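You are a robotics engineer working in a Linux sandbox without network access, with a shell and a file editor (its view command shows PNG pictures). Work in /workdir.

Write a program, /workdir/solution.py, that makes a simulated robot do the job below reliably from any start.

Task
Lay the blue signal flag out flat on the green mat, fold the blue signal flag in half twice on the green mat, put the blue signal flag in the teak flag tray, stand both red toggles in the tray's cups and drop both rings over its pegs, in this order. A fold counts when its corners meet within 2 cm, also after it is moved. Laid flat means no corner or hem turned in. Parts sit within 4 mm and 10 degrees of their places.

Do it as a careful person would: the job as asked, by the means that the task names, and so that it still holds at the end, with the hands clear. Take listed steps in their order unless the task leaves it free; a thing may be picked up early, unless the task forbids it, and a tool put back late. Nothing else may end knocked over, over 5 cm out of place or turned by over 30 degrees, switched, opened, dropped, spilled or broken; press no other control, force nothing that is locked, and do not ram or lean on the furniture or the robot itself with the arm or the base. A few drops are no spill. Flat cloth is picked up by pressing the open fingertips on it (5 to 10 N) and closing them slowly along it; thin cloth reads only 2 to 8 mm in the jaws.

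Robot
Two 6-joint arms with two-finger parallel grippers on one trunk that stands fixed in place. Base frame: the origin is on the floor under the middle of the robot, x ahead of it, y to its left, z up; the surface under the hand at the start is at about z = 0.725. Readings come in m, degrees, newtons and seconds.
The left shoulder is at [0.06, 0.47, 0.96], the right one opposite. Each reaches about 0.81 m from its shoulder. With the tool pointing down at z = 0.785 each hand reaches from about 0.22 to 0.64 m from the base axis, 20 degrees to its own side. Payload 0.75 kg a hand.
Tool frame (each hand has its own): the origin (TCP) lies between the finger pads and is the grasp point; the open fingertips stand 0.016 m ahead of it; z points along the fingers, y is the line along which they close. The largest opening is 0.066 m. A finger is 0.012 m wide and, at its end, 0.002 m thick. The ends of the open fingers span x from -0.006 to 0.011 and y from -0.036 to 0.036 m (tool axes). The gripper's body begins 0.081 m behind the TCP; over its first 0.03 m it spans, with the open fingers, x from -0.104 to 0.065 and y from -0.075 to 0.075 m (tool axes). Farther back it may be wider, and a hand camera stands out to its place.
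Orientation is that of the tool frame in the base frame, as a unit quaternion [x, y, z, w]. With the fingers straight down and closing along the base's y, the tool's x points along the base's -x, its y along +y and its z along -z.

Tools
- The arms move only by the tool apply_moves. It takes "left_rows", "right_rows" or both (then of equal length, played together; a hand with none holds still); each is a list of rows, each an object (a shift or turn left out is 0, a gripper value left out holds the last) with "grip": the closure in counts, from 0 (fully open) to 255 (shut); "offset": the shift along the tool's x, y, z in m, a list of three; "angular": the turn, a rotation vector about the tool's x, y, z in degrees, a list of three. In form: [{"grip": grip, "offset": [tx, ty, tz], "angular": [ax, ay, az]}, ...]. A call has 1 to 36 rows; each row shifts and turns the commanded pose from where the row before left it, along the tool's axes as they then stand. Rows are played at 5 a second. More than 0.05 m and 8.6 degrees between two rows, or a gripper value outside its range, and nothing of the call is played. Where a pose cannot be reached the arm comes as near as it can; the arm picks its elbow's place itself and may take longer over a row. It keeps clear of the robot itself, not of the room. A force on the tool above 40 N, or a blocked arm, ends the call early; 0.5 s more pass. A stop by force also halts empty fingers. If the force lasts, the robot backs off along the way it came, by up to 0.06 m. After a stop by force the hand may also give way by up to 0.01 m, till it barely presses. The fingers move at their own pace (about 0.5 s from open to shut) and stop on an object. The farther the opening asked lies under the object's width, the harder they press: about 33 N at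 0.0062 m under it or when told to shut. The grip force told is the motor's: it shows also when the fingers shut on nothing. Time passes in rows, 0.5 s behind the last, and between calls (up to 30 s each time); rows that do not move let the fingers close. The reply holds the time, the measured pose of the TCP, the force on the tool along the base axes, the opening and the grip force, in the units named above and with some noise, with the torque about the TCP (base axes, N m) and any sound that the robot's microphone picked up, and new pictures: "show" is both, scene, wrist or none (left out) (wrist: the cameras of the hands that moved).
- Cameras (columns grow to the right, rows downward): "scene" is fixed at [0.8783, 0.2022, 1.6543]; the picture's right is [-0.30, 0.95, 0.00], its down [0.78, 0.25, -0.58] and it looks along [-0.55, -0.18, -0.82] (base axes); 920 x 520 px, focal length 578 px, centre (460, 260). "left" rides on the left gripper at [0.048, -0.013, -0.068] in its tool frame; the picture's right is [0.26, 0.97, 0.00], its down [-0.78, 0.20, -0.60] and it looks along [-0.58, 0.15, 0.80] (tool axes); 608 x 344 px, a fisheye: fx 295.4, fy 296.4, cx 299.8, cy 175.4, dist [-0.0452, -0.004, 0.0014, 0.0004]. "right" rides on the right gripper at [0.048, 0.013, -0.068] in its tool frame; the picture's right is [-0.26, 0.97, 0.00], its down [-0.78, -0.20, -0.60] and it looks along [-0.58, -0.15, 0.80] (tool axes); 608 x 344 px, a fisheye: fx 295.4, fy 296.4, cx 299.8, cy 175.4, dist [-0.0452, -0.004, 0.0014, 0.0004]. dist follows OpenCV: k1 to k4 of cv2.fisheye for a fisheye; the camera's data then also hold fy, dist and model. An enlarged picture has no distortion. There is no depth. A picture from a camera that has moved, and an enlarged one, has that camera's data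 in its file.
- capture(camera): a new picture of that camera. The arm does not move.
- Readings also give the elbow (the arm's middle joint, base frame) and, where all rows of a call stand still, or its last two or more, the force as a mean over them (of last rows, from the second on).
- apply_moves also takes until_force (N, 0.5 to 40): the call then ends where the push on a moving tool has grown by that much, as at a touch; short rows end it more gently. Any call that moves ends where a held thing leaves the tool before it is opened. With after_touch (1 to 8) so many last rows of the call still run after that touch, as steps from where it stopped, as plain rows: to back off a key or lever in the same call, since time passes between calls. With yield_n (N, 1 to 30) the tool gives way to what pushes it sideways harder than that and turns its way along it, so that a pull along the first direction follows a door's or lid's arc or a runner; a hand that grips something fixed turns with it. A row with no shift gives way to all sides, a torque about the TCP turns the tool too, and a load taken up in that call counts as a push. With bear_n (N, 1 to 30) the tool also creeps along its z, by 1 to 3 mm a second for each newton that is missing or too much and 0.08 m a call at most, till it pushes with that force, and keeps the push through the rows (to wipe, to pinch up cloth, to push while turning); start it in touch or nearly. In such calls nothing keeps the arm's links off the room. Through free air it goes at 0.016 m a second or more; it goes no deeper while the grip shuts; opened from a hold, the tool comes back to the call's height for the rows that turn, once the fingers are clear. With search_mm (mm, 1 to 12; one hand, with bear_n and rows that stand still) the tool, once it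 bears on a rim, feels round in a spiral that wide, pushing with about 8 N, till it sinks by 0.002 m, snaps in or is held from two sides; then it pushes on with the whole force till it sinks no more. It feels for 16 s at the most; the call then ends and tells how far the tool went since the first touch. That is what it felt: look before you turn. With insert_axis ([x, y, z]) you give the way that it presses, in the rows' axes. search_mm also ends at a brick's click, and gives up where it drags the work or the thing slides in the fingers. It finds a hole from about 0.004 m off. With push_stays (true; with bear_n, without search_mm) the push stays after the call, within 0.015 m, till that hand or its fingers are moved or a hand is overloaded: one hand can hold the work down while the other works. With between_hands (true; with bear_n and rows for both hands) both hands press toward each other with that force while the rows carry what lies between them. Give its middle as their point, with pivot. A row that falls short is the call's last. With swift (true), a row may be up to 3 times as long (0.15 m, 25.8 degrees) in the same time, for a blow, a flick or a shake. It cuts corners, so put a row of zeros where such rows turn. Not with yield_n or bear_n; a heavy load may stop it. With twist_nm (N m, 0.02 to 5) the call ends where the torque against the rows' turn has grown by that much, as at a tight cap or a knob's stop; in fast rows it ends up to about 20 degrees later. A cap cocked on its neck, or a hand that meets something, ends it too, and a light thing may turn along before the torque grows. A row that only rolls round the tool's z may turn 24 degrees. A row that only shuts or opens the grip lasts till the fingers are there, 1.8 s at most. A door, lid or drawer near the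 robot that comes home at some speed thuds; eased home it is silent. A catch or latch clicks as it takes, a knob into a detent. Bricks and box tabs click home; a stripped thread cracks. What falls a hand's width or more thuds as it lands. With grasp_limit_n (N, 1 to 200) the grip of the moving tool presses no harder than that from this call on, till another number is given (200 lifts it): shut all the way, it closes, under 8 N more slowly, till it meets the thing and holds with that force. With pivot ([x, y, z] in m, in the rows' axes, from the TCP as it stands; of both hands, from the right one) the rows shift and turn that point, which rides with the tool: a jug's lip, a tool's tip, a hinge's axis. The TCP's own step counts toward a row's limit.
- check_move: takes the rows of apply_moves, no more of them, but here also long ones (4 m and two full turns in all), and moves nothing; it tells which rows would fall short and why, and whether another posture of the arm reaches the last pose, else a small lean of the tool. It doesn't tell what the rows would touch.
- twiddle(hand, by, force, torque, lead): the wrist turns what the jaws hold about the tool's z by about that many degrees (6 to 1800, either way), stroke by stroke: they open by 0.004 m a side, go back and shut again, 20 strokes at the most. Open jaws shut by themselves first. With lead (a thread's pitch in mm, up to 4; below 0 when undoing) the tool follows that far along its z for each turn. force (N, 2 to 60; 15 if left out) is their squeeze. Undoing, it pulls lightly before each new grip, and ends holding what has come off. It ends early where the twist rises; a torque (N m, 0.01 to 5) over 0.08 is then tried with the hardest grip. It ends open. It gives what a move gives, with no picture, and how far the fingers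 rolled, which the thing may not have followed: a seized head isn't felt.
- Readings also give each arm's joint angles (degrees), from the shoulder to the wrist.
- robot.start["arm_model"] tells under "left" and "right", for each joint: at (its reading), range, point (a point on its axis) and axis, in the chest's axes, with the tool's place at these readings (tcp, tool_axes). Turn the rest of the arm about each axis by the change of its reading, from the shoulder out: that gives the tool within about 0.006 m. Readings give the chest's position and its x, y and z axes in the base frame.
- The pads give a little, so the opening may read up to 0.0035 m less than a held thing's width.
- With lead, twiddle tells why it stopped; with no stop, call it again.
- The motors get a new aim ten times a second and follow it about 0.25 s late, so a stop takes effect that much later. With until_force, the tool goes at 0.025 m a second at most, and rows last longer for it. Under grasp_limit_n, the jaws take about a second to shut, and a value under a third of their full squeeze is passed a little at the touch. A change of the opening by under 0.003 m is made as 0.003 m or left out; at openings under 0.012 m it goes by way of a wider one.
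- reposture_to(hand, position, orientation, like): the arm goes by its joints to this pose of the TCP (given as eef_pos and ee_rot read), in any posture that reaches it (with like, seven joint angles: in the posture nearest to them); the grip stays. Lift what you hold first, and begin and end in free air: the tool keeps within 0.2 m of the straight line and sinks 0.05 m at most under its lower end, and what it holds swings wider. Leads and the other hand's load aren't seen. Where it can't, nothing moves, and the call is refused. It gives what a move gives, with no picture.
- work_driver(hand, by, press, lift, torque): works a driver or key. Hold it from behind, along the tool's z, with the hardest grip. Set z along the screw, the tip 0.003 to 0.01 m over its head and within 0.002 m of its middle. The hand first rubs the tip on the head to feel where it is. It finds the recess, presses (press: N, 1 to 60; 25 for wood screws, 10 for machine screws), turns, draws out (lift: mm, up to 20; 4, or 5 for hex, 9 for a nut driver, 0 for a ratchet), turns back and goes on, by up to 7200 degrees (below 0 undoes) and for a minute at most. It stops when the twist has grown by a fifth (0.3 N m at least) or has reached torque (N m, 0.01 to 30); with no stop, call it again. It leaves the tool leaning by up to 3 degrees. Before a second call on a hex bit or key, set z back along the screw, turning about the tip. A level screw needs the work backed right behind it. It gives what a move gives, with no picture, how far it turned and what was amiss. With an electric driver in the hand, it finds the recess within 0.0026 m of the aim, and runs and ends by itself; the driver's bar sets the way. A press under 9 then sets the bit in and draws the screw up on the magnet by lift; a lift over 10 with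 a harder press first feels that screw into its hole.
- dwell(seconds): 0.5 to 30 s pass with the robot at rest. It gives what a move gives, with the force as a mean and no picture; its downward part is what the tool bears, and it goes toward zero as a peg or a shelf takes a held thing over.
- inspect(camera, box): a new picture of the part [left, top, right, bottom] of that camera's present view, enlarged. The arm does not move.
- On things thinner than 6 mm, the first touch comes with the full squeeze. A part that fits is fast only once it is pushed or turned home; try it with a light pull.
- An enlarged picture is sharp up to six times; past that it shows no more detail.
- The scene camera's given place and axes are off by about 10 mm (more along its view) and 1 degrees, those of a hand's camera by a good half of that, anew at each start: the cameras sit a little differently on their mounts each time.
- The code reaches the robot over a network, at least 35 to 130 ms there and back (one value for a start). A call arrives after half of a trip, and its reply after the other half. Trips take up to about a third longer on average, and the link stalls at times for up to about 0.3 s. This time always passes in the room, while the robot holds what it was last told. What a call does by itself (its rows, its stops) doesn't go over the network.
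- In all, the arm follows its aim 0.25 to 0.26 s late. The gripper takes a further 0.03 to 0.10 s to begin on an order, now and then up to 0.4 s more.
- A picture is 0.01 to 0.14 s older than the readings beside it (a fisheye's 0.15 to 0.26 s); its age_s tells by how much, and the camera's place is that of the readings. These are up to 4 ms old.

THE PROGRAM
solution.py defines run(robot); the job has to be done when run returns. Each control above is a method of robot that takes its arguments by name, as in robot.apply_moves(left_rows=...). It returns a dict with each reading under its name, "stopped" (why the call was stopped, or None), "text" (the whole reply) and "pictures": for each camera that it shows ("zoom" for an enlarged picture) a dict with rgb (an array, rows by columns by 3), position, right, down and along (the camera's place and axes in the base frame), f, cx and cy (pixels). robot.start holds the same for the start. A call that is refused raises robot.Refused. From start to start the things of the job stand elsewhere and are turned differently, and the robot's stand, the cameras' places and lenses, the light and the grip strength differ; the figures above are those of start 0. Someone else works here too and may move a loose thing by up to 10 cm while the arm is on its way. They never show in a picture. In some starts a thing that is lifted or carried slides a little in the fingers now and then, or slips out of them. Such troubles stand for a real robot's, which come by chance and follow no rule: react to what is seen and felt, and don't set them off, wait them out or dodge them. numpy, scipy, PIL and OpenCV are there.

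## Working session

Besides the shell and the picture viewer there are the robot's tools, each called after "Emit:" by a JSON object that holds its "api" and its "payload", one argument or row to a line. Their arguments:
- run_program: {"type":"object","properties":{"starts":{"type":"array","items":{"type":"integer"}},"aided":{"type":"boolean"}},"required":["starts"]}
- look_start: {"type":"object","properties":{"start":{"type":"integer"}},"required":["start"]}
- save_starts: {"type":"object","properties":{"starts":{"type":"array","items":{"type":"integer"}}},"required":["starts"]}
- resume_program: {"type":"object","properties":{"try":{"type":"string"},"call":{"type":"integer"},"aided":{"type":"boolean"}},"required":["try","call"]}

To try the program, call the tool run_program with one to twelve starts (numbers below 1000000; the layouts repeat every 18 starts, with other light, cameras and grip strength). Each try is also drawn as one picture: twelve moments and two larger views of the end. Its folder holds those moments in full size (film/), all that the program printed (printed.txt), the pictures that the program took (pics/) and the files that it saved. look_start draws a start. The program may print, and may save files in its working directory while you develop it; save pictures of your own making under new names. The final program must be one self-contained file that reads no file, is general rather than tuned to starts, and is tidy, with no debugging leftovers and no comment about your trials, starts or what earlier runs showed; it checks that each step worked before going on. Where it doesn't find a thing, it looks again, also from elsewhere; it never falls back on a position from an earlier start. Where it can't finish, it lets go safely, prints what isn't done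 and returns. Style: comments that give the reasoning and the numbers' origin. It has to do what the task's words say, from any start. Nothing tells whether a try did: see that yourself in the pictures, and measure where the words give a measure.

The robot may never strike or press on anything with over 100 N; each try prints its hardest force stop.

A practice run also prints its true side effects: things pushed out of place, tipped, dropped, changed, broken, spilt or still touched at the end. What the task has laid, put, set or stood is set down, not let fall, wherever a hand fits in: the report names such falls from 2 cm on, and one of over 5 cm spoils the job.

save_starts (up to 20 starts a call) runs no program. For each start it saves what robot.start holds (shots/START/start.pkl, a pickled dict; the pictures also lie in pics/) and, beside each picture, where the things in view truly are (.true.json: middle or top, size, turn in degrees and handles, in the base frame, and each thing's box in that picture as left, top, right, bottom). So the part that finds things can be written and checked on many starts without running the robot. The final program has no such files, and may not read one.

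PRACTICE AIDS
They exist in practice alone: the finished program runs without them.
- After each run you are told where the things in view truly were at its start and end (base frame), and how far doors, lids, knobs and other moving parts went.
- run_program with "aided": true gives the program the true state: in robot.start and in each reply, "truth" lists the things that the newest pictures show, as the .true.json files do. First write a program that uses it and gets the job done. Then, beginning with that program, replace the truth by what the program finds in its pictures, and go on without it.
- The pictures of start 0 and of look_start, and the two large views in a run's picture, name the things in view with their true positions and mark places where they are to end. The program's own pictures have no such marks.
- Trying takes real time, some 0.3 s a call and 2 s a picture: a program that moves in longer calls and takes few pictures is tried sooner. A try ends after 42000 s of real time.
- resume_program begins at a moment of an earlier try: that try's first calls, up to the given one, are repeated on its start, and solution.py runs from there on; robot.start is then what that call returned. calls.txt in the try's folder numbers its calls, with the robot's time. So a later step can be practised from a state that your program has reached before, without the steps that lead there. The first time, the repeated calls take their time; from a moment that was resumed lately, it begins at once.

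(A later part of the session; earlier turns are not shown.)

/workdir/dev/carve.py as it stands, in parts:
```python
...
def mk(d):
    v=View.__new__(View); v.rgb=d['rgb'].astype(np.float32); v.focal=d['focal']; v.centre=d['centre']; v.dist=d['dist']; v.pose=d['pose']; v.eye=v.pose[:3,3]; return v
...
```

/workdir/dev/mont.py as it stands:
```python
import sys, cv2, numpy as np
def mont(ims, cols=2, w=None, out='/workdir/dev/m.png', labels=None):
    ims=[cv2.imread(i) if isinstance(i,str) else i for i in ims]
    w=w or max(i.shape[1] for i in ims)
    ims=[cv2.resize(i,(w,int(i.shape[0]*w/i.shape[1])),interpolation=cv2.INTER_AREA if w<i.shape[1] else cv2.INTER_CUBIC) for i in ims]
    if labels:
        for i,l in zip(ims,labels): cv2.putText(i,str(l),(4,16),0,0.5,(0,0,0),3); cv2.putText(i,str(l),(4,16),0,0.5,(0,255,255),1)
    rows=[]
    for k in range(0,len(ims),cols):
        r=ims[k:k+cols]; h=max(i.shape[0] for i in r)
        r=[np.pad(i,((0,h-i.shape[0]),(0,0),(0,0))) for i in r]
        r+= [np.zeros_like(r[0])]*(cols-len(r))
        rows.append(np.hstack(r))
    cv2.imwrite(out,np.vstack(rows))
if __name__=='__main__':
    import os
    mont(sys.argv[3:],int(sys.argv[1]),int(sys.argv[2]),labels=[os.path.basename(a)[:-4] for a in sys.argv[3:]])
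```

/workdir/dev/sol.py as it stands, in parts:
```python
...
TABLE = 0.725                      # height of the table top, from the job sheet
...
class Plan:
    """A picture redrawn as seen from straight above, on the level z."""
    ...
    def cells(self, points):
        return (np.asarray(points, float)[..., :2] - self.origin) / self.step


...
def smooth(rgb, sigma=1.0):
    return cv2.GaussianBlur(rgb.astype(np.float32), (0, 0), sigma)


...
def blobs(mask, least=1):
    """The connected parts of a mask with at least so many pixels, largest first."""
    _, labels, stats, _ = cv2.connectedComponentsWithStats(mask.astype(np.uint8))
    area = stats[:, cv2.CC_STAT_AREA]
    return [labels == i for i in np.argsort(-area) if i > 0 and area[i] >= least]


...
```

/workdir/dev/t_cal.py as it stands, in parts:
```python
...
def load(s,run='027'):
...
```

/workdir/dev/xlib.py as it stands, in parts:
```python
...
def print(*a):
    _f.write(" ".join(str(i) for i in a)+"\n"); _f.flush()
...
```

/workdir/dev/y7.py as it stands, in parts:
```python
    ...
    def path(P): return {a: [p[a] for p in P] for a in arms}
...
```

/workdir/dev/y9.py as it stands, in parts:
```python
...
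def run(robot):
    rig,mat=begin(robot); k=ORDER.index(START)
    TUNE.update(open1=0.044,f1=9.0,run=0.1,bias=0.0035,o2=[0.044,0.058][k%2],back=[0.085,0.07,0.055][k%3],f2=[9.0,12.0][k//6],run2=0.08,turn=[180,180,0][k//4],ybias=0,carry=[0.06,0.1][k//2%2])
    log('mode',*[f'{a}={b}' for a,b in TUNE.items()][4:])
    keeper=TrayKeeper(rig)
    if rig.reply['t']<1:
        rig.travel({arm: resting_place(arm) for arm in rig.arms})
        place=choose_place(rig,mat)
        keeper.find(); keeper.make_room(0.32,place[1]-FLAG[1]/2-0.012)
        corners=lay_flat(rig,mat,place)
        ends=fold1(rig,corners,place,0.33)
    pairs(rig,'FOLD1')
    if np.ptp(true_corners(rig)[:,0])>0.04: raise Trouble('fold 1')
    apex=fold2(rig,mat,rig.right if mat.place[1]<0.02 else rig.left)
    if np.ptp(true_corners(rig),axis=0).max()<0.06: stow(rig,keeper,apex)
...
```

Emit:
{"api": "run_program", "payload": {
  "starts": [216,217,218,219,220,221,222,223,224,228,230,232],
  "aided": true
}}

```text
start 216: the program ran to its end; ended at 118 s after 84 calls; force stops 0; side effects: none; picture: runs/036_start216/film.png
truly, at the start (base frame, m): blue signal flag middle [0.416, 0.02, 0.732], its own corners [[0.277, 0.141, 0.725], [0.268, -0.113, 0.736], [0.568, -0.105, 0.725], [0.572, 0.09, 0.727]], 63% lying open; green mat top [0.415, 0.005, 0.725], turned -90.0 degrees; teak flag tray inside top [0.408, -0.359, 0.731], turned -66.0 degrees; teak flag tray middle [0.385, -0.369, 0.741], turned -66.0 degrees; flag toggle middle [0.268, 0.445, 0.747], turned 27.0 degrees; halyard ring middle [0.282, 0.4, 0.735], turned -65.0 degrees; flag toggle middle [0.329, 0.341, 0.756], turned -42.0 degrees; halyard ring middle [0.374, 0.336, 0.737], turned -177.0 degrees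; toggle board middle [0.314, 0.325, 0.733], turned -98.0 degrees
truly, at the end (base frame, m): blue signal flag middle [0.378, -0.036, 0.735], its own corners [[0.417, 0.05, 0.725], [0.438, 0.063, 0.743], [0.282, 0.036, 0.725], [0.306, 0.001, 0.725]], 27% lying open; green mat top [0.415, 0.005, 0.725], turned -90.0 degrees; teak flag tray inside top [0.425, -0.428, 0.731], turned -67.0 degrees; teak flag tray middle [0.402, -0.438, 0.741], turned -67.0 degrees; flag toggle middle [0.268, 0.445, 0.747], turned 27.0 degrees; halyard ring middle [0.282, 0.4, 0.735], turned -65.0 degrees; flag toggle middle [0.329, 0.341, 0.756], turned -42.0 degrees; halyard ring middle [0.374, 0.336, 0.737], turned -177.0 degrees; toggle board middle [0.314, 0.325, 0.733], turned -98.0 degrees

start 217: the program ran to its end; ended at 111 s after 68 calls; force stops 0; side effects: none; picture: runs/036_start217/film.png
truly, at the start (base frame, m): blue signal flag middle [0.466, -0.03, 0.732], its own corners [[0.327, 0.091, 0.725], [0.318, -0.163, 0.736], [0.618, -0.155, 0.725], [0.622, 0.04, 0.727]], 63% lying open; green mat top [0.465, -0.045, 0.725], turned -90.0 degrees; teak flag tray inside top [0.512, -0.373, 0.731], turned -96.0 degrees; teak flag tray middle [0.487, -0.371, 0.741], turned -96.0 degrees; flag toggle middle [0.302, 0.32, 0.734], turned 84.0 degrees; halyard ring middle [0.382, 0.382, 0.728], turned -20.0 degrees; flag toggle middle [0.498, 0.3, 0.734], turned -92.0 degrees; halyard ring middle [0.351, 0.215, 0.737], turned 100.0 degrees; toggle board middle [0.394, 0.277, 0.733], turned -94.0 degrees
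truly, at the end (base frame, m): blue signal flag middle [0.433, -0.091, 0.733], its own corners [[0.457, 0.004, 0.725], [0.462, 0.021, 0.725], [0.335, -0.022, 0.725], [0.373, -0.04, 0.725]], 25% lying open; green mat top [0.465, -0.045, 0.725], turned -90.0 degrees; teak flag tray inside top [0.509, -0.43, 0.731], turned -96.0 degrees; teak flag tray middle [0.484, -0.428, 0.741], turned -96.0 degrees; flag toggle middle [0.302, 0.32, 0.734], turned 84.0 degrees; halyard ring middle [0.382, 0.382, 0.728], turned -20.0 degrees; flag toggle middle [0.498, 0.3, 0.734], turned -92.0 degrees; halyard ring middle [0.351, 0.215, 0.737], turned 100.0 degrees; toggle board middle [0.394, 0.277, 0.733], turned -94.0 degrees

start 218: the program ran to its end; ended at 108 s after 71 calls; force stops 0; side effects: none; picture: runs/036_start218/film.png
truly, at the start (base frame, m): blue signal flag middle [0.416, 0.07, 0.732], its own corners [[0.277, 0.191, 0.725], [0.268, -0.063, 0.736], [0.568, -0.055, 0.725], [0.572, 0.14, 0.727]], 63% lying open; green mat top [0.415, 0.055, 0.725], turned -90.0 degrees; teak flag tray inside top [0.47, -0.278, 0.731], turned -106.0 degrees; teak flag tray middle [0.446, -0.271, 0.741], turned -106.0 degrees; flag toggle middle [0.272, 0.475, 0.747], turned -56.0 degrees; halyard ring middle [0.261, 0.421, 0.728], turned -168.0 degrees; flag toggle middle [0.381, 0.326, 0.756], turned -105.0 degrees; halyard ring middle [0.289, 0.363, 0.737], turned -153.0 degrees; toggle board middle [0.35, 0.385, 0.733], turned -90.0 degrees
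truly, at the end (base frame, m): blue signal flag middle [0.385, 0.073, 0.74], its own corners [[0.326, 0.131, 0.726], [0.419, 0.195, 0.725], [0.31, 0.134, 0.73], [0.342, 0.136, 0.736]], 23% lying open; green mat top [0.415, 0.055, 0.725], turned -90.0 degrees; teak flag tray inside top [0.467, -0.418, 0.731], turned -106.0 degrees; teak flag tray middle [0.443, -0.412, 0.741], turned -106.0 degrees; flag toggle middle [0.272, 0.475, 0.747], turned -56.0 degrees; halyard ring middle [0.261, 0.421, 0.728], turned -168.0 degrees; flag toggle middle [0.381, 0.326, 0.756], turned -105.0 degrees; halyard ring middle [0.289, 0.363, 0.737], turned -153.0 degrees; toggle board middle [0.35, 0.385, 0.733], turned -90.0 degrees

start 219: the program ran to its end; ended at 107 s after 80 calls; force stops 0; side effects: none; picture: runs/036_start219/film.png
truly, at the start (base frame, m): blue signal flag middle [0.416, -0.03, 0.732], its own corners [[0.277, 0.091, 0.725], [0.268, -0.163, 0.736], [0.568, -0.155, 0.725], [0.572, 0.04, 0.727]], 63% lying open; green mat top [0.415, -0.045, 0.725], turned -90.0 degrees; teak flag tray inside top [0.394, -0.436, 0.731], turned -101.0 degrees; teak flag tray middle [0.369, -0.431, 0.741], turned -101.0 degrees; flag toggle middle [0.297, 0.31, 0.734], turned -86.0 degrees; halyard ring middle [0.353, 0.386, 0.728], turned -95.0 degrees; flag toggle middle [0.429, 0.309, 0.756], turned 125.0 degrees; halyard ring middle [0.327, 0.241, 0.737], turned 90.0 degrees; toggle board middle [0.389, 0.27, 0.733], turned -91.0 degrees
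truly, at the end (base frame, m): blue signal flag middle [0.373, -0.095, 0.733], its own corners [[0.378, 0.026, 0.725], [0.402, 0.023, 0.725], [0.29, -0.015, 0.725], [0.324, -0.077, 0.726]], 26% lying open; green mat top [0.415, -0.045, 0.725], turned -90.0 degrees; teak flag tray inside top [0.43, -0.447, 0.731], turned -101.0 degrees; teak flag tray middle [0.405, -0.442, 0.741], turned -101.0 degrees; flag toggle middle [0.297, 0.31, 0.734], turned -86.0 degrees; halyard ring middle [0.353, 0.386, 0.728], turned -95.0 degrees; flag toggle middle [0.429, 0.309, 0.756], turned 125.0 degrees; halyard ring middle [0.327, 0.241, 0.737], turned 90.0 degrees; toggle board middle [0.389, 0.27, 0.733], turned -91.0 degrees

start 220: the program ran to its end; ended at 133 s after 84 calls; force stops 0; side effects: none; picture: runs/036_start220/film.png
truly, at the start (base frame, m): blue signal flag middle [0.416, -0.03, 0.732], its own corners [[0.277, 0.091, 0.725], [0.268, -0.163, 0.736], [0.568, -0.155, 0.725], [0.572, 0.04, 0.727]], 63% lying open; green mat top [0.415, -0.045, 0.725], turned -90.0 degrees; teak flag tray inside top [0.422, -0.342, 0.731], turned -88.0 degrees; teak flag tray middle [0.397, -0.343, 0.741], turned -88.0 degrees; flag toggle middle [0.364, 0.338, 0.756], turned -177.0 degrees; halyard ring middle [0.373, 0.386, 0.728], turned -152.0 degrees; flag toggle middle [0.33, 0.276, 0.756], turned 63.0 degrees; halyard ring middle [0.31, 0.213, 0.737], turned 137.0 degrees; toggle board middle [0.345, 0.278, 0.733], turned -84.0 degrees
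truly, at the end (base frame, m): blue signal flag middle [0.412, -0.444, 0.737], its own corners [[0.351, -0.364, 0.731], [0.348, -0.355, 0.731], [0.318, -0.374, 0.731], [0.349, -0.367, 0.731]], 21% lying open; green mat top [0.415, -0.045, 0.725], turned -90.0 degrees; teak flag tray inside top [0.418, -0.417, 0.731], turned -89.0 degrees; teak flag tray middle [0.393, -0.418, 0.741], turned -89.0 degrees; flag toggle middle [0.364, 0.338, 0.756], turned -177.0 degrees; halyard ring middle [0.373, 0.386, 0.728], turned -152.0 degrees; flag toggle middle [0.33, 0.276, 0.756], turned 63.0 degrees; halyard ring middle [0.31, 0.213, 0.737], turned 137.0 degrees; toggle board middle [0.345, 0.278, 0.733], turned -84.0 degrees

start 221: the program ran to its end; ended at 148 s after 106 calls; force stops 0; side effects: none; picture: runs/036_start221/film.png
truly, at the start (base frame, m): blue signal flag middle [0.416, -0.03, 0.732], its own corners [[0.277, 0.091, 0.725], [0.268, -0.163, 0.736], [0.568, -0.155, 0.725], [0.572, 0.04, 0.727]], 63% lying open; green mat top [0.415, -0.045, 0.725], turned -90.0 degrees; teak flag tray inside top [0.41, -0.312, 0.731], turned -85.0 degrees; teak flag tray middle [0.385, -0.314, 0.741], turned -85.0 degrees; flag toggle middle [0.276, 0.396, 0.747], turned 141.0 degrees; halyard ring middle [0.334, 0.378, 0.728], turned -102.0 degrees; flag toggle middle [0.368, 0.281, 0.756], turned 175.0 degrees; halyard ring middle [0.416, 0.356, 0.734], turned -18.0 degrees; toggle board middle [0.35, 0.285, 0.733], turned -90.0 degrees
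truly, at the end (base frame, m): blue signal flag middle [0.424, -0.44, 0.738], its own corners [[0.356, -0.361, 0.731], [0.358, -0.367, 0.733], [0.331, -0.381, 0.731], [0.354, -0.363, 0.731]], 19% lying open; green mat top [0.415, -0.045, 0.725], turned -90.0 degrees; teak flag tray inside top [0.416, -0.413, 0.731], turned -86.0 degrees; teak flag tray middle [0.391, -0.415, 0.741], turned -86.0 degrees; flag toggle middle [0.276, 0.396, 0.747], turned 141.0 degrees; halyard ring middle [0.334, 0.378, 0.728], turned -102.0 degrees; flag toggle middle [0.368, 0.281, 0.756], turned 175.0 degrees; halyard ring middle [0.416, 0.356, 0.734], turned -18.0 degrees; toggle board middle [0.35, 0.285, 0.733], turned -90.0 degrees

start 222: the program ran to its end; ended at 109 s after 70 calls; force stops 0; side effects: none; picture: runs/036_start222/film.png
truly, at the start (base frame, m): blue signal flag middle [0.416, -0.03, 0.732], its own corners [[0.277, 0.091, 0.725], [0.268, -0.163, 0.736], [0.568, -0.155, 0.725], [0.572, 0.04, 0.727]], 63% lying open; green mat top [0.415, -0.045, 0.725], turned -90.0 degrees; teak flag tray inside top [0.438, -0.355, 0.731], turned -107.0 degrees; teak flag tray middle [0.414, -0.348, 0.741], turned -107.0 degrees; flag toggle middle [0.255, 0.336, 0.734], turned 96.0 degrees; halyard ring middle [0.384, 0.367, 0.728], turned 154.0 degrees; flag toggle middle [0.446, 0.286, 0.734], turned 96.0 degrees; halyard ring middle [0.39, 0.223, 0.737], turned 133.0 degrees; toggle board middle [0.35, 0.285, 0.733], turned -90.0 degrees
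truly, at the end (base frame, m): blue signal flag middle [0.371, -0.094, 0.732], its own corners [[0.393, 0.029, 0.725], [0.395, 0.027, 0.726], [0.274, -0.018, 0.725], [0.292, -0.061, 0.725]], 27% lying open; green mat top [0.415, -0.045, 0.725], turned -90.0 degrees; teak flag tray inside top [0.439, -0.461, 0.731], turned -107.0 degrees; teak flag tray middle [0.415, -0.454, 0.741], turned -107.0 degrees; flag toggle middle [0.255, 0.336, 0.734], turned 96.0 degrees; halyard ring middle [0.384, 0.367, 0.728], turned 154.0 degrees; flag toggle middle [0.446, 0.286, 0.734], turned 96.0 degrees; halyard ring middle [0.39, 0.223, 0.737], turned 133.0 degrees; toggle board middle [0.35, 0.285, 0.733], turned -90.0 degrees

start 223: the program ran to its end; ended at 122 s after 82 calls; force stops 0; side effects: none; picture: runs/036_start223/film.png
truly, at the start (base frame, m): blue signal flag middle [0.416, 0.07, 0.733], its own corners [[0.277, 0.192, 0.725], [0.267, -0.061, 0.735], [0.565, -0.05, 0.743], [0.572, 0.14, 0.727]], 62% lying open; green mat top [0.415, 0.055, 0.725], turned -90.0 degrees; teak flag tray inside top [0.468, -0.207, 0.731], turned -70.0 degrees; teak flag tray middle [0.445, -0.216, 0.741], turned -70.0 degrees; flag toggle middle [0.323, 0.516, 0.747], turned -12.0 degrees; halyard ring middle [0.268, 0.481, 0.728], turned -68.0 degrees; flag toggle middle [0.355, 0.326, 0.756], turned 142.0 degrees; halyard ring middle [0.403, 0.383, 0.737], turned -159.0 degrees; toggle board middle [0.352, 0.358, 0.733], turned -88.0 degrees
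truly, at the end (base frame, m): blue signal flag middle [0.475, -0.391, 0.737], its own corners [[0.381, -0.336, 0.731], [0.392, -0.323, 0.731], [0.376, -0.341, 0.731], [0.388, -0.333, 0.731]], 20% lying open; green mat top [0.415, 0.055, 0.725], turned -90.0 degrees; teak flag tray inside top [0.475, -0.371, 0.731], turned -70.0 degrees; teak flag tray middle [0.451, -0.379, 0.741], turned -70.0 degrees; flag toggle middle [0.323, 0.516, 0.747], turned -12.0 degrees; halyard ring middle [0.268, 0.481, 0.728], turned -68.0 degrees; flag toggle middle [0.355, 0.326, 0.756], turned 142.0 degrees; halyard ring middle [0.403, 0.383, 0.737], turned -159.0 degrees; toggle board middle [0.352, 0.358, 0.733], turned -88.0 degrees

start 224: the program ran to its end; ended at 98 s after 71 calls; force stops 0; side effects: none; picture: runs/036_start224/film.png
truly, at the start (base frame, m): blue signal flag middle [0.416, -0.03, 0.732], its own corners [[0.277, 0.091, 0.725], [0.268, -0.163, 0.736], [0.568, -0.155, 0.725], [0.572, 0.04, 0.727]], 63% lying open; green mat top [0.415, -0.045, 0.725], turned -90.0 degrees; teak flag tray inside top [0.459, -0.347, 0.731], turned -100.0 degrees; teak flag tray middle [0.434, -0.343, 0.741], turned -100.0 degrees; flag toggle middle [0.34, 0.346, 0.756], turned -167.0 degrees; halyard ring middle [0.254, 0.368, 0.728], turned -29.0 degrees; flag toggle middle [0.36, 0.224, 0.756], turned -50.0 degrees; halyard ring middle [0.286, 0.218, 0.735], turned -90.0 degrees; toggle board middle [0.35, 0.285, 0.733], turned -90.0 degrees
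truly, at the end (base frame, m): blue signal flag middle [0.36, -0.086, 0.74], its own corners [[0.301, 0.046, 0.733], [0.404, -0.022, 0.734], [0.435, -0.026, 0.729], [0.428, -0.02, 0.746]], 25% lying open; green mat top [0.415, -0.045, 0.725], turned -90.0 degrees; teak flag tray inside top [0.456, -0.441, 0.731], turned -100.0 degrees; teak flag tray middle [0.431, -0.437, 0.741], turned -100.0 degrees; flag toggle middle [0.34, 0.346, 0.756], turned -167.0 degrees; halyard ring middle [0.254, 0.368, 0.728], turned -29.0 degrees; flag toggle middle [0.36, 0.224, 0.756], turned -50.0 degrees; halyard ring middle [0.286, 0.218, 0.735], turned -90.0 degrees; toggle board middle [0.35, 0.285, 0.733], turned -90.0 degrees

start 228: the program ran to its end; ended at 126 s after 81 calls; force stops 0; side effects: none; picture: runs/036_start228/film.png
truly, at the start (base frame, m): blue signal flag middle [0.416, 0.12, 0.732], its own corners [[0.277, 0.241, 0.725], [0.268, -0.013, 0.736], [0.568, -0.005, 0.725], [0.572, 0.19, 0.727]], 63% lying open; green mat top [0.415, 0.105, 0.725], turned -90.0 degrees; teak flag tray inside top [0.432, -0.278, 0.731], turned -93.0 degrees; teak flag tray middle [0.407, -0.277, 0.741], turned -93.0 degrees; flag toggle middle [0.259, 0.498, 0.747], turned 37.0 degrees; halyard ring middle [0.362, 0.527, 0.728], turned -75.0 degrees; flag toggle middle [0.326, 0.372, 0.756], turned 173.0 degrees; halyard ring middle [0.32, 0.439, 0.737], turned 144.0 degrees; toggle board middle [0.35, 0.435, 0.733], turned -90.0 degrees
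truly, at the end (base frame, m): blue signal flag middle [0.428, -0.356, 0.737], its own corners [[0.488, -0.264, 0.735], [0.448, -0.254, 0.739], [0.485, -0.268, 0.731], [0.488, -0.266, 0.747]], 20% lying open; green mat top [0.415, 0.105, 0.725], turned -90.0 degrees; teak flag tray inside top [0.43, -0.338, 0.731], turned -94.0 degrees; teak flag tray middle [0.405, -0.336, 0.741], turned -94.0 degrees; flag toggle middle [0.259, 0.498, 0.747], turned 37.0 degrees; halyard ring middle [0.362, 0.527, 0.728], turned -75.0 degrees; flag toggle middle [0.326, 0.372, 0.756], turned 173.0 degrees; halyard ring middle [0.32, 0.439, 0.737], turned 144.0 degrees; toggle board middle [0.35, 0.435, 0.733], turned -90.0 degrees

start 230: the program ran to its end; ended at 95 s after 68 calls; force stops 0; side effects: none; picture: runs/036_start230/film.png
truly, at the start (base frame, m): blue signal flag middle [0.466, -0.08, 0.732], its own corners [[0.327, 0.041, 0.725], [0.318, -0.213, 0.736], [0.618, -0.205, 0.725], [0.622, -0.01, 0.727]], 63% lying open; green mat top [0.465, -0.095, 0.725], turned -90.0 degrees; teak flag tray inside top [0.493, -0.411, 0.731], turned -72.0 degrees; teak flag tray middle [0.469, -0.418, 0.741], turned -72.0 degrees; flag toggle middle [0.437, 0.36, 0.747], turned -60.0 degrees; halyard ring middle [0.351, 0.316, 0.728], turned 21.0 degrees; flag toggle middle [0.305, 0.219, 0.734], turned 82.0 degrees; halyard ring middle [0.39, 0.246, 0.741], turned 167.0 degrees; toggle board middle [0.4, 0.235, 0.733], turned -90.0 degrees
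truly, at the end (base frame, m): blue signal flag middle [0.421, -0.143, 0.736], its own corners [[0.399, -0.019, 0.725], [0.377, -0.053, 0.729], [0.521, -0.082, 0.728], [0.508, -0.08, 0.738]], 25% lying open; green mat top [0.465, -0.095, 0.725], turned -90.0 degrees; teak flag tray inside top [0.488, -0.45, 0.731], turned -73.0 degrees; teak flag tray middle [0.465, -0.458, 0.741], turned -73.0 degrees; flag toggle middle [0.437, 0.36, 0.747], turned -60.0 degrees; halyard ring middle [0.351, 0.316, 0.728], turned 21.0 degrees; flag toggle middle [0.305, 0.219, 0.734], turned 82.0 degrees; halyard ring middle [0.39, 0.246, 0.741], turned 167.0 degrees; toggle board middle [0.4, 0.235, 0.733], turned -90.0 degrees

start 232: the program ran to its end; ended at 125 s after 81 calls; force stops 0; side effects: none; picture: runs/036_start232/film.png
truly, at the start (base frame, m): blue signal flag middle [0.416, 0.12, 0.732], its own corners [[0.277, 0.241, 0.725], [0.268, -0.013, 0.736], [0.568, -0.005, 0.725], [0.572, 0.19, 0.727]], 63% lying open; green mat top [0.415, 0.105, 0.725], turned -90.0 degrees; teak flag tray inside top [0.39, -0.242, 0.731], turned -84.0 degrees; teak flag tray middle [0.365, -0.245, 0.741], turned -84.0 degrees; flag toggle middle [0.323, 0.539, 0.747], turned 119.0 degrees; halyard ring middle [0.299, 0.465, 0.742], turned 133.0 degrees; flag toggle middle [0.326, 0.34, 0.734], turned 2.0 degrees; halyard ring middle [0.318, 0.403, 0.744], turned -90.0 degrees; toggle board middle [0.35, 0.435, 0.733], turned -90.0 degrees
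truly, at the end (base frame, m): blue signal flag middle [0.404, -0.364, 0.737], its own corners [[0.463, -0.27, 0.737], [0.446, -0.268, 0.736], [0.474, -0.283, 0.732], [0.454, -0.276, 0.746]], 20% lying open; green mat top [0.415, 0.105, 0.725], turned -90.0 degrees; teak flag tray inside top [0.413, -0.337, 0.731], turned -84.0 degrees; teak flag tray middle [0.388, -0.339, 0.741], turned -84.0 degrees; flag toggle middle [0.323, 0.539, 0.747], turned 119.0 degrees; halyard ring middle [0.299, 0.465, 0.742], turned 133.0 degrees; flag toggle middle [0.326, 0.34, 0.734], turned 2.0 degrees; halyard ring middle [0.318, 0.403, 0.744], turned -90.0 degrees; toggle board middle [0.35, 0.435, 0.733], turned -90.0 degrees
```

```bash
cd /workdir; for d in runs/036_*; do echo ${d#runs/036_} $(grep -E "^mode" $d/log.txt| cut -c6- | sed 's/run2=0.08//; s/ybias=0//') $(grep -E "^P FOLD1" $d/log.txt | cut -c28-62);  grep -E "^Q (hang|FOLD2|TRAY)|TROUBLE" $d/log.txt | sed 's/at \[[^]]*\] //; s/ open.*//' | cut -c1-100; done; python3 dev/mont.py 6 266 $(for s in 216 217 218 219 220 221 222 223 224 228 230 232; do ls runs/036_start$s/*_shut* runs/036_start$s/*half*; done)
```

```text
start216 o2=0.044 back=0.085 f2=9.0 turn=180 carry=0.06 [5, 5] [3, 11] R [-1, 1] [0, 0] at
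Q hang    t97 MAX 132 [[-54,17,0],[-47,-15,5],[54,-41,50],[48,40,58]]
Q FOLD2   t118 MAX 159 [[56,13,0],[77,25,18],[-79,-2,0],[-55,-37,0]]
start217 o2=0.058 back=0.07 f2=9.0 turn=180 carry=0.06 [2, 9] [3, 14] R [3, -3] [0, 0] at
Q hang    t90 MAX 107 [[-41,-6,1],[-35,-6,5],[47,-37,52],[28,48,63]]
Q FOLD2   t111 MAX 134 [[50,13,0],[55,30,0],[-72,-13,0],[-34,-31,0]]
start218 o2=0.044 back=0.055 f2=9.0 turn=180 carry=0.1 [-4, 9] [2, 16] R [-2, -2] [0, 0] a
Q hang    t88 MAX 132 [[-24,71,0],[-21,-61,0],[31,-28,56],[13,19,57]]
Q FOLD2   t108 MAX 125 [[-23,-18,1],[70,46,0],[-39,-15,5],[-7,-13,11]]
start219 o2=0.058 back=0.085 f2=9.0 turn=180 carry=0.1 [5, 8] [3, 16] R [4, 0] [0, 1] at [
Q hang    t87 MAX 68 [[3,-5,22],[-26,-6,14],[14,-28,35],[9,38,44]]
Q FOLD2   t107 MAX 127 [[29,37,0],[53,34,0],[-59,-4,0],[-25,-66,1]]
start220 o2=0.044 back=0.07 f2=9.0 turn=180 carry=0.06 [-4, 4] [3, 12] R [-6, 1] [0, 0] at
Q hang    t88 MAX 65 [[-14,-4,41],[-8,-5,45],[16,-27,56],[7,37,64]]
Q FOLD2   t109 MAX 28 [[8,-1,0],[9,10,0],[-17,-1,0],[-1,-8,0]]
Q TRAY    t133 MAX 36 [[9,1,6],[6,10,6],[-24,-9,6],[7,-2,6]]
start221 o2=0.058 back=0.055 f2=9.0 turn=180 carry=0.06 [-11, 6] [3, 12] R [-12, 0] [0, 0]
Q hang    t106 MAX 54 [[-3,6,44],[-17,0,58],[15,-29,70],[5,22,57]]
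Q FOLD2   t126 MAX 38 [[7,16,8],[8,8,12],[-23,-3,6],[9,-20,0]]
Q TRAY    t148 MAX 32 [[6,7,6],[8,1,8],[-19,-13,6],[4,5,6]]
start222 o2=0.044 back=0.085 f2=12.0 turn=180 carry=0.1 [2, 3] [3, 13] R [-1, 3] [0, 0] at
Q hang    t88 MAX 105 [[-37,-5,4],[-44,-11,13],[40,-12,50],[40,28,63]]
Q FOLD2   t109 MAX 135 [[54,35,0],[56,33,1],[-64,-12,0],[-47,-55,0]]
start223 o2=0.058 back=0.07 f2=12.0 turn=180 carry=0.1 [5, 3] [3, 12] R [-5, 3] [0, 0] at
Q hang    t81 MAX 75 [[-2,5,47],[-10,0,49],[20,-36,72],[-8,32,60]]
Q FOLD2   t102 MAX 30 [[3,3,0],[8,6,0],[-17,-10,3],[7,0,0]]
Q TRAY    t122 MAX 24 [[-3,-3,6],[8,10,6],[-8,-8,6],[4,0,6]]
start224 o2=0.044 back=0.055 f2=12.0 turn=0 carry=0.06 [1, 8] [3, 12] R [1, -1] [0, 0] at
Q hang    t88 MAX 145 [[-54,48,0],[-9,-44,0],[42,-44,59],[22,40,60]]
Q FOLD2   t98 MAX 152 [[-91,52,8],[12,-16,9],[43,-20,4],[36,-14,21]]
start228 o2=0.058 back=0.085 f2=12.0 turn=0 carry=0.06 [-6, 6] [3, 15] R [-5, 1] [0, 0] at
Q hang    t91 MAX 56 [[2,-1,31],[-27,3,19],[8,-26,33],[17,25,45]]
Q FOLD2   t104 MAX 45 [[9,0,5],[-29,10,6],[8,-5,1],[13,-5,13]]
Q TRAY    t126 MAX 43 [[11,-1,10],[-29,9,14],[8,-5,6],[11,-3,22]]
start230 o2=0.044 back=0.07 f2=12.0 turn=0 carry=0.1 [-2, 7] [2, 12] R [-2, 0] [0, 0] at
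Q hang    t84 MAX 124 [[-48,17,0],[-48,-18,9],[56,-22,54],[38,23,55]]
Q FOLD2   t95 MAX 147 [[-52,39,0],[-74,5,4],[70,-24,3],[57,-22,13]]
start232 o2=0.058 back=0.055 f2=12.0 turn=0 carry=0.1 [6, 5] [3, 15] R [-3, 4] [0, 0] at
Q hang    t83 MAX 68 [[6,11,55],[-7,4,45],[5,-41,60],[-4,27,61]]
Q FOLD2   t104 MAX 35 [[4,3,5],[-9,13,7],[11,-16,1],[-7,1,13]]
Q TRAY    t125 MAX 32 [[4,4,12],[-13,6,11],[15,-9,7],[-5,-2,21]]
```

View /workdir/dev/m.png

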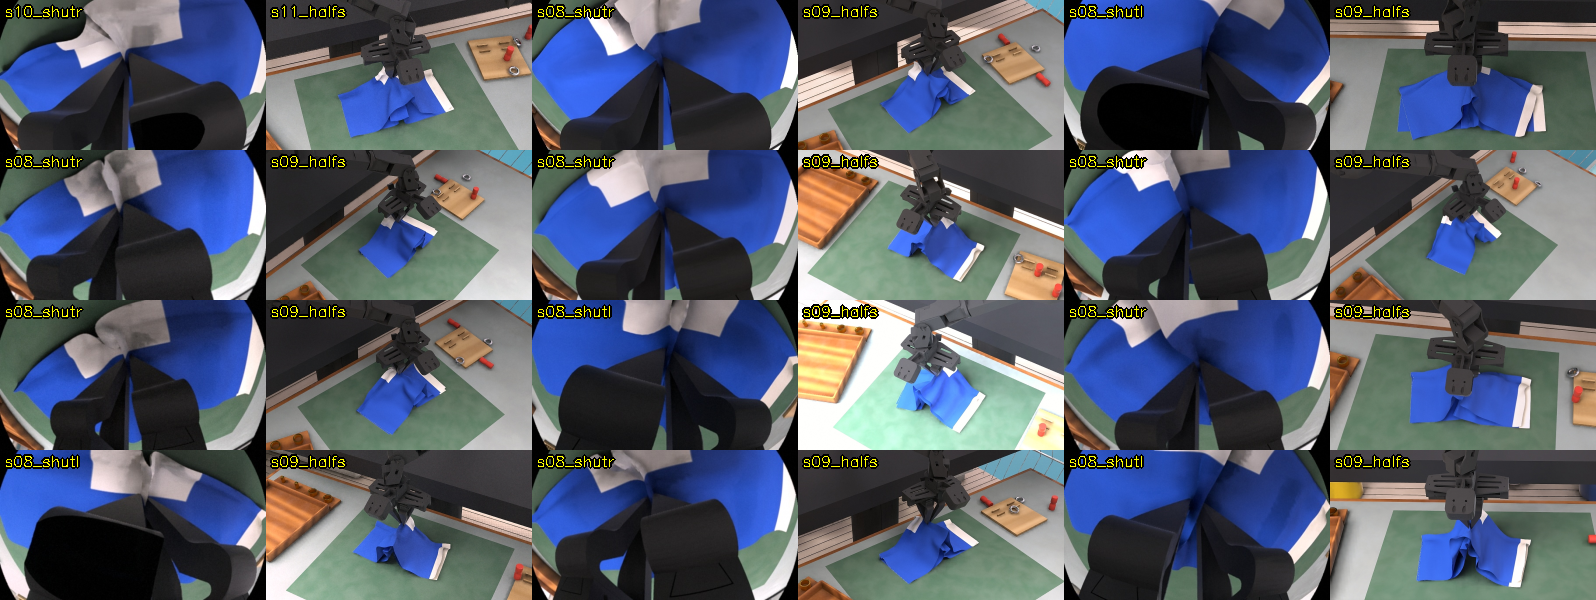

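```bash
cd /workdir && python3 dev/mont.py 4 400 $(for s in 220 221 223 232; do ls runs/036_start$s/*FOLD2z*; done) $(for s in 220 221 223 232; do ls runs/036_start$s/*TRAY*; done); for s in 220 221 223 232; do grep -E "^Q (near|half|ready|laid|scoop|in)" runs/036_start$s/log.txt | sed 's/ open.*top/ top/'; done
```

```text
Q near    t81 MAX 318 at [454,-12] [[-3,160,2],[-1,-158,0],[6,-156,0],[-1,154,12]] top 0.755 w65.5 w2.0 
Q half    t84 MAX 235 at [449,-15] [[1,118,3],[-5,-117,0],[3,-115,0],[2,113,12]] top 0.832 w65.5 w2.0 
Q ready   t96 MAX 56 at [324,107] [[11,7,37],[10,8,38],[-18,20,52],[-3,-34,51]] top 0.948 w65.5 w2.0 
Q laid    t99 MAX 28 at [324,-14] [[8,-1,0],[9,10,0],[-17,-1,0],[-1,-8,0]] top 0.762 w65.5 w2.0 
Q scooped t123 MAX 33 at [310,-39] [[9,0,0],[7,11,0],[-22,-4,0],[5,-6,0]] top 0.768 w65.5 w2.0 
Q in      t129 MAX 37 at [350,-366] [[10,2,6],[7,11,6],[-24,-11,6],[8,-2,6]] top 0.782 w65.5 w2.0 
Q near    t100 MAX 313 at [452,-14] [[-10,158,3],[-3,-155,0],[11,-152,0],[2,149,12]] top 0.765 w65.9 w2.1 
Q half    t103 MAX 202 at [462,-7] [[-8,102,3],[-3,-100,0],[12,-94,0],[1,94,11]] top 0.838 w65.9 w2.1 
Q ready   t114 MAX 52 at [319,102] [[4,-3,31],[17,1,46],[-18,24,64],[-4,-22,44]] top 0.941 w65.9 w2.1 
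Q laid    t117 MAX 38 at [324,-33] [[6,16,8],[8,8,12],[-23,-3,6],[9,-20,0]] top 0.767 w65.9 w2.1 
Q scooped t138 MAX 39 at [319,-47] [[5,14,8],[8,9,11],[-22,0,6],[10,-23,0]] top 0.767 w65.9 w2.3 
Q in      t144 MAX 32 at [354,-368] [[6,6,6],[8,1,9],[-20,-13,6],[4,5,6]] top 0.783 w65.9 w2.3 
Q near    t74 MAX 314 at [451,18] [[1,157,2],[-3,-157,0],[8,-150,0],[-6,149,15]] top 0.76 w2.0 w66.0 
Q half    t78 MAX 205 at [460,31] [[-5,102,3],[4,-103,0],[13,-95,0],[-11,97,13]] top 0.834 w2.0 w66.0 
Q ready   t89 MAX 89 at [312,237] [[-2,-11,33],[14,4,35],[-18,45,64],[6,-38,43]] top 0.94 w2.0 w66.0 
Q laid    t92 MAX 30 at [311,122] [[3,4,0],[7,6,0],[-17,-12,0],[7,2,0]] top 0.766 w2.0 w66.0 
Q scooped t111 MAX 29 at [311,116] [[3,3,0],[8,7,0],[-17,-8,0],[7,-1,0]] top 0.76 w16.0 w2.0 
Q in      t118 MAX 23 at [386,-336] [[-4,-3,6],[8,10,6],[-8,-8,6],[4,0,6]] top 0.77 w16.0 w2.0 
Q near    t76 MAX 310 at [457,66] [[16,150,3],[-11,-154,0],[-9,-151,0],[4,155,15]] top 0.754 w6.5 w66.0 
Q half    t80 MAX 207 at [456,73] [[9,102,3],[-6,-104,0],[-3,-100,0],[-1,103,12]] top 0.832 w2.3 w66.0 
Q ready   t86 MAX 66 at [442,312] [[7,1,49],[-8,9,38],[6,-38,46],[-5,26,58]] top 0.938 w2.3 w66.0 
Q laid    t89 MAX 35 at [467,151] [[4,2,5],[-9,13,6],[11,-16,1],[-7,2,13]] top 0.769 w2.2 w66.0 
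Q scooped t115 MAX 35 at [456,141] [[3,4,5],[-10,11,5],[13,-16,1],[-7,2,13]] top 0.763 w16.3 w2.1 
Q in      t122 MAX 31 at [464,-272] [[3,5,12],[-13,7,11],[14,-8,7],[-5,-3,24]] top 0.788 w16.3 w2.1 
```

View /workdir/dev/m.png

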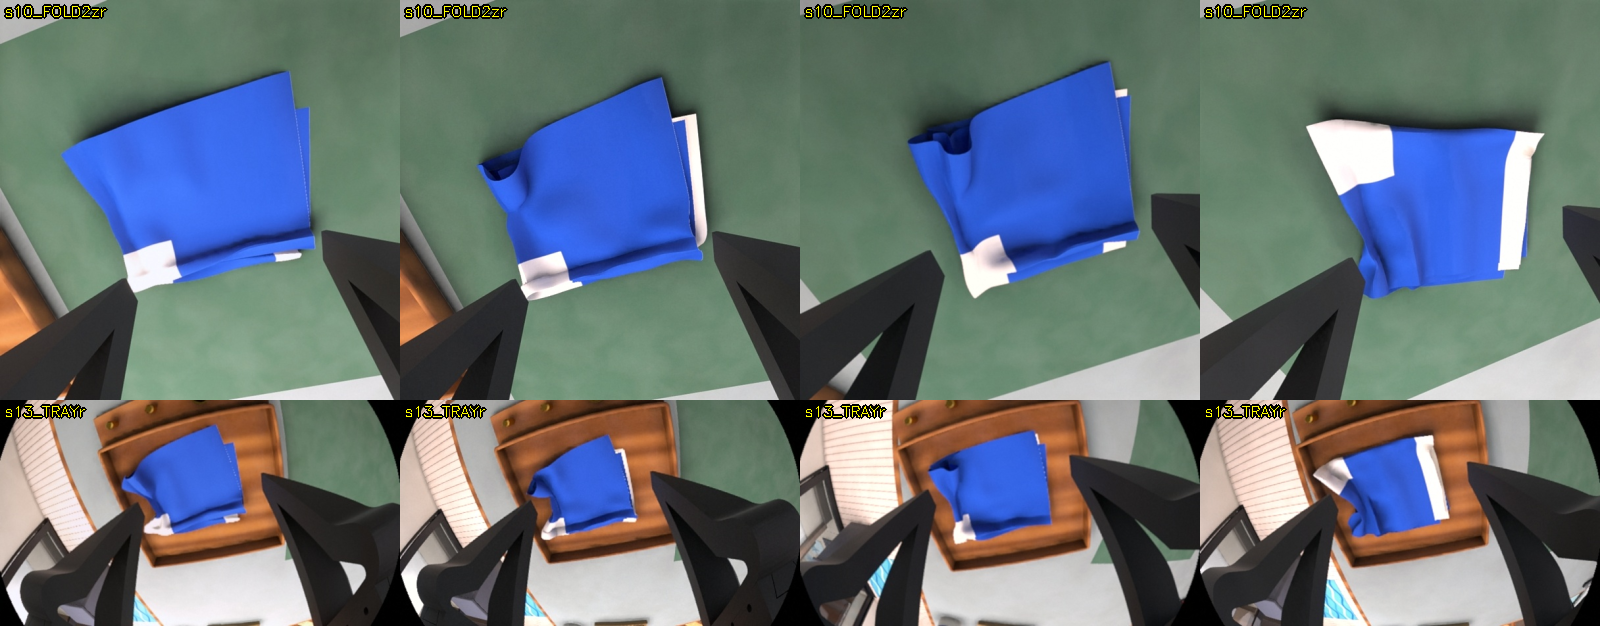

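```bash
cd /workdir && cat dev/carve.py | head -20; cat > /tmp/a.py <<'EOF'
import sys,pickle,numpy as np,cv2
sys.path[:0]=['/workdir/dev']
from carve import mk
from sol import *
ims=[]
for st in (220,223):
    V=pickle.load(open(f'/workdir/runs/036_start{st}/views.pkl','rb'))
    sides=[v for v in V if v[0]=='sides'][-2:]+[v for v in V if v[0]=='roll']
    for tag,d,tr,off in sides:
        C=np.array([t for t in tr if t['name']=='blue signal flag'][0]['own_corners'])
        m=C.mean(0); 
        if tag=='roll': m[0]-=0.06
        P=Plan(mk(d),m,np.array([0.17,0.22]),TABLE+0.002,0.0007); im=np.clip(P.rgb,0,255).astype(np.uint8)[...,::-1].copy()
        for c in C: cv2.circle(im,tuple(P.cells(c+np.r_[off,0]).astype(int).tolist()),3,(0,0,255),1)
        ims.append(im); w=(smooth(P.rgb).min(2)>150)&(np.abs(P.points-m)[...,:2]<0.1).all(-1)
        if w.any(): q=P.points[blobs(w)[0]]; print(st,tag,d['who'],(np.percentile(q[:,:2]-C.mean(0)[:2]-off,[0.5,99.5],axis=0)*1000).round().T.tolist())
cv2.imwrite('/workdir/dev/m.png',np.vstack([np.hstack(ims[:3]),np.hstack(ims[3:])]))
EOF
python3 /tmp/a.py
```

```text
import pickle,sys,numpy as np,cv2
sys.path.insert(0,'/workdir/dev'); from sol import *
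def mk(d):
    v=View.__new__(View); v.rgb=d['rgb'].astype(np.float32); v.focal=d['focal']; v.centre=d['centre']; v.dist=d['dist']; v.pose=d['pose']; v.eye=v.pose[:3,3]; return v
if __name__=='__main__':
    g=np.stack(np.meshgrid(np.arange(-.14,.09,.002),np.arange(-.1,.1,.002),np.arange(-.24,.03,.002),indexing='ij'),-1)
    bad=np.zeros(g.shape[:3],int)
    for s in (0,108,18):
        out,parts=pickle.load(open(f'/workdir/runs/008_start{s}/hand.pkl','rb'))
        for d,T in out:
            v=mk(d); rgb=smooth(v.rgb); mx=rgb.max(2); mn=rgb.min(2)
            fg=(mx<110)&(mx-mn<0.22*mx+6)
            fg=grown(closed(fg,2),1)
            p=v.pixels(apply(T,g)); ins=v.shows(apply(T,g))
            p=np.clip(p.round().astype(int),0,np.array(fg.shape[::-1])-1)
            bad+=ins&~fg[p[...,1],p[...,0]]
    H=bad<=1
    np.save('/workdir/dev/hull.npy',g[H])
    ims=[]
    for ax,(a,b) in ((1,(0,2)),(0,(1,2)),(2,(0,1))):
220 sides left [[-52.0, 50.0], [-63.0, 60.0]]
220 sides right [[-51.0, 50.0], [-57.0, 57.0]]
220 roll right [[-129.0, -93.0], [-61.0, 65.0]]
223 sides left [[-53.0, 47.0], [-64.0, 60.0]]
223 sides right [[-54.0, 48.0], [-56.0, 57.0]]
223 roll left [[-137.0, -95.0], [-60.0, 67.0]]
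```

View /workdir/dev/m.png

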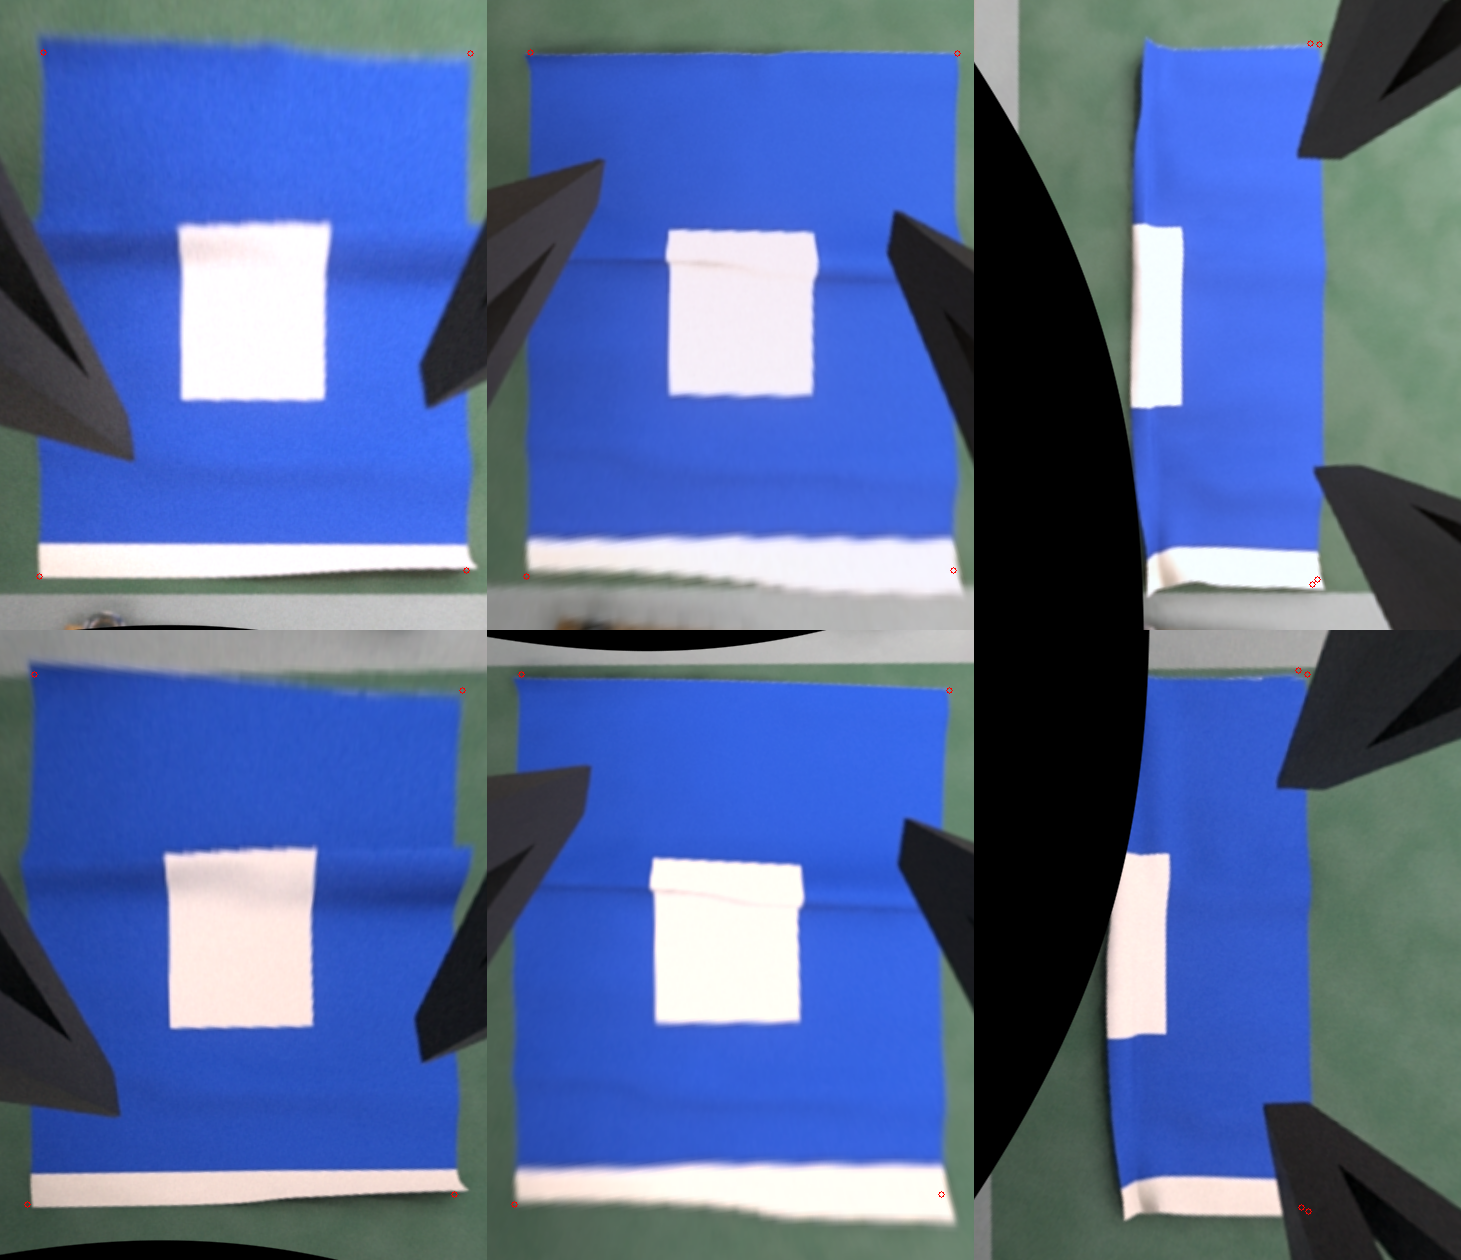

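```bash
cd /workdir && for s in 216 217 218 219 222 224 228 230; do echo $s; grep -E "^Q (near|half)" runs/036_start$s/log.txt | sed 's/ open.*top/ top/'; done; grep -n "" runs/036_start223/calls.txt | sed -n '66,84p' | cut -c1-110
```

```text
216
Q near    t91 MAX 331 at [443,5] [[0,166,2],[2,-164,0],[3,-164,0],[-5,162,11]] top 0.761 w65.5 w1.8 
Q half    t94 MAX 268 at [437,5] [[2,135,3],[-1,-133,0],[3,-133,1],[-3,130,11]] top 0.825 w65.5 w1.8 
217
Q near    t84 MAX 323 at [441,-14] [[-2,163,3],[4,-158,0],[4,-160,0],[-6,155,13]] top 0.762 w66.1 w1.7 
Q half    t87 MAX 240 at [439,-10] [[-13,120,3],[14,-117,0],[15,-118,0],[-18,114,11]] top 0.825 w66.1 w1.7 
218
Q near    t81 MAX 320 at [458,20] [[-4,163,3],[0,-157,0],[5,-156,0],[-1,150,14]] top 0.751 w2.0 w65.8 
Q half    t84 MAX 297 at [463,30] [[-13,151,3],[-6,-146,0],[13,-113,0],[5,107,12]] top 0.822 w2.0 w65.8 
219
Q near    t81 MAX 335 at [429,-15] [[-4,170,3],[7,-165,0],[4,-165,1],[-8,159,15]] top 0.76 w65.7 w2.2 
Q half    t84 MAX 241 at [422,-10] [[-1,120,3],[6,-114,0],[3,-121,0],[-8,114,14]] top 0.836 w65.7 w1.9 
222
Q near    t82 MAX 315 at [453,-11] [[-7,157,3],[7,-158,0],[12,-153,0],[-13,154,11]] top 0.76 w66.1 w1.9 
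Q half    t85 MAX 233 at [450,-4] [[-7,114,2],[6,-117,0],[12,-111,0],[-11,115,12]] top 0.831 w66.1 w1.9 
224
Q near    t82 MAX 310 at [461,-9] [[-5,156,3],[8,-150,0],[6,-154,0],[-8,149,15]] top 0.752 w66.0 w2.0 
Q half    t85 MAX 263 at [457,-8] [[-10,135,3],[10,-123,0],[10,-127,0],[-9,116,12]] top 0.818 w66.0 w2.0 
228
Q near    t85 MAX 327 at [431,64] [[1,165,3],[-4,-162,0],[2,-162,0],[2,159,17]] top 0.761 w2.0 w66.0 
Q half    t88 MAX 246 at [420,73] [[-6,124,3],[2,-122,0],[7,-122,1],[-5,120,16]] top 0.828 w1.8 w66.0 
230
Q near    t78 MAX 327 at [439,-68] [[2,165,2],[-3,-162,0],[-1,-161,0],[2,158,12]] top 0.757 w65.5 w2.0 
Q half    t81 MAX 251 at [438,-60] [[-8,127,3],[6,-124,0],[9,-123,0],[-7,120,11]] top 0.83 w65.5 w1.9 
66:66 93.8 s apply_moves
67:67 95.2 s apply_moves
68:68 101.6 s apply_moves
69:69 101.7 s inspect
70:70 103.1 s apply_moves
71:71 103.9 s apply_moves
72:72 104.9 s apply_moves
73:73 106.3 s apply_moves
74:74 107.6 s apply_moves
75:75 108.3 s apply_moves
76:76 108.4 s capture
77:77 111.0 s apply_moves
78:78 111.1 s capture
79:79 112.0 s apply_moves
80:80 118.2 s apply_moves
81:81 119.4 s apply_moves
82:82 121.6 s apply_moves
```

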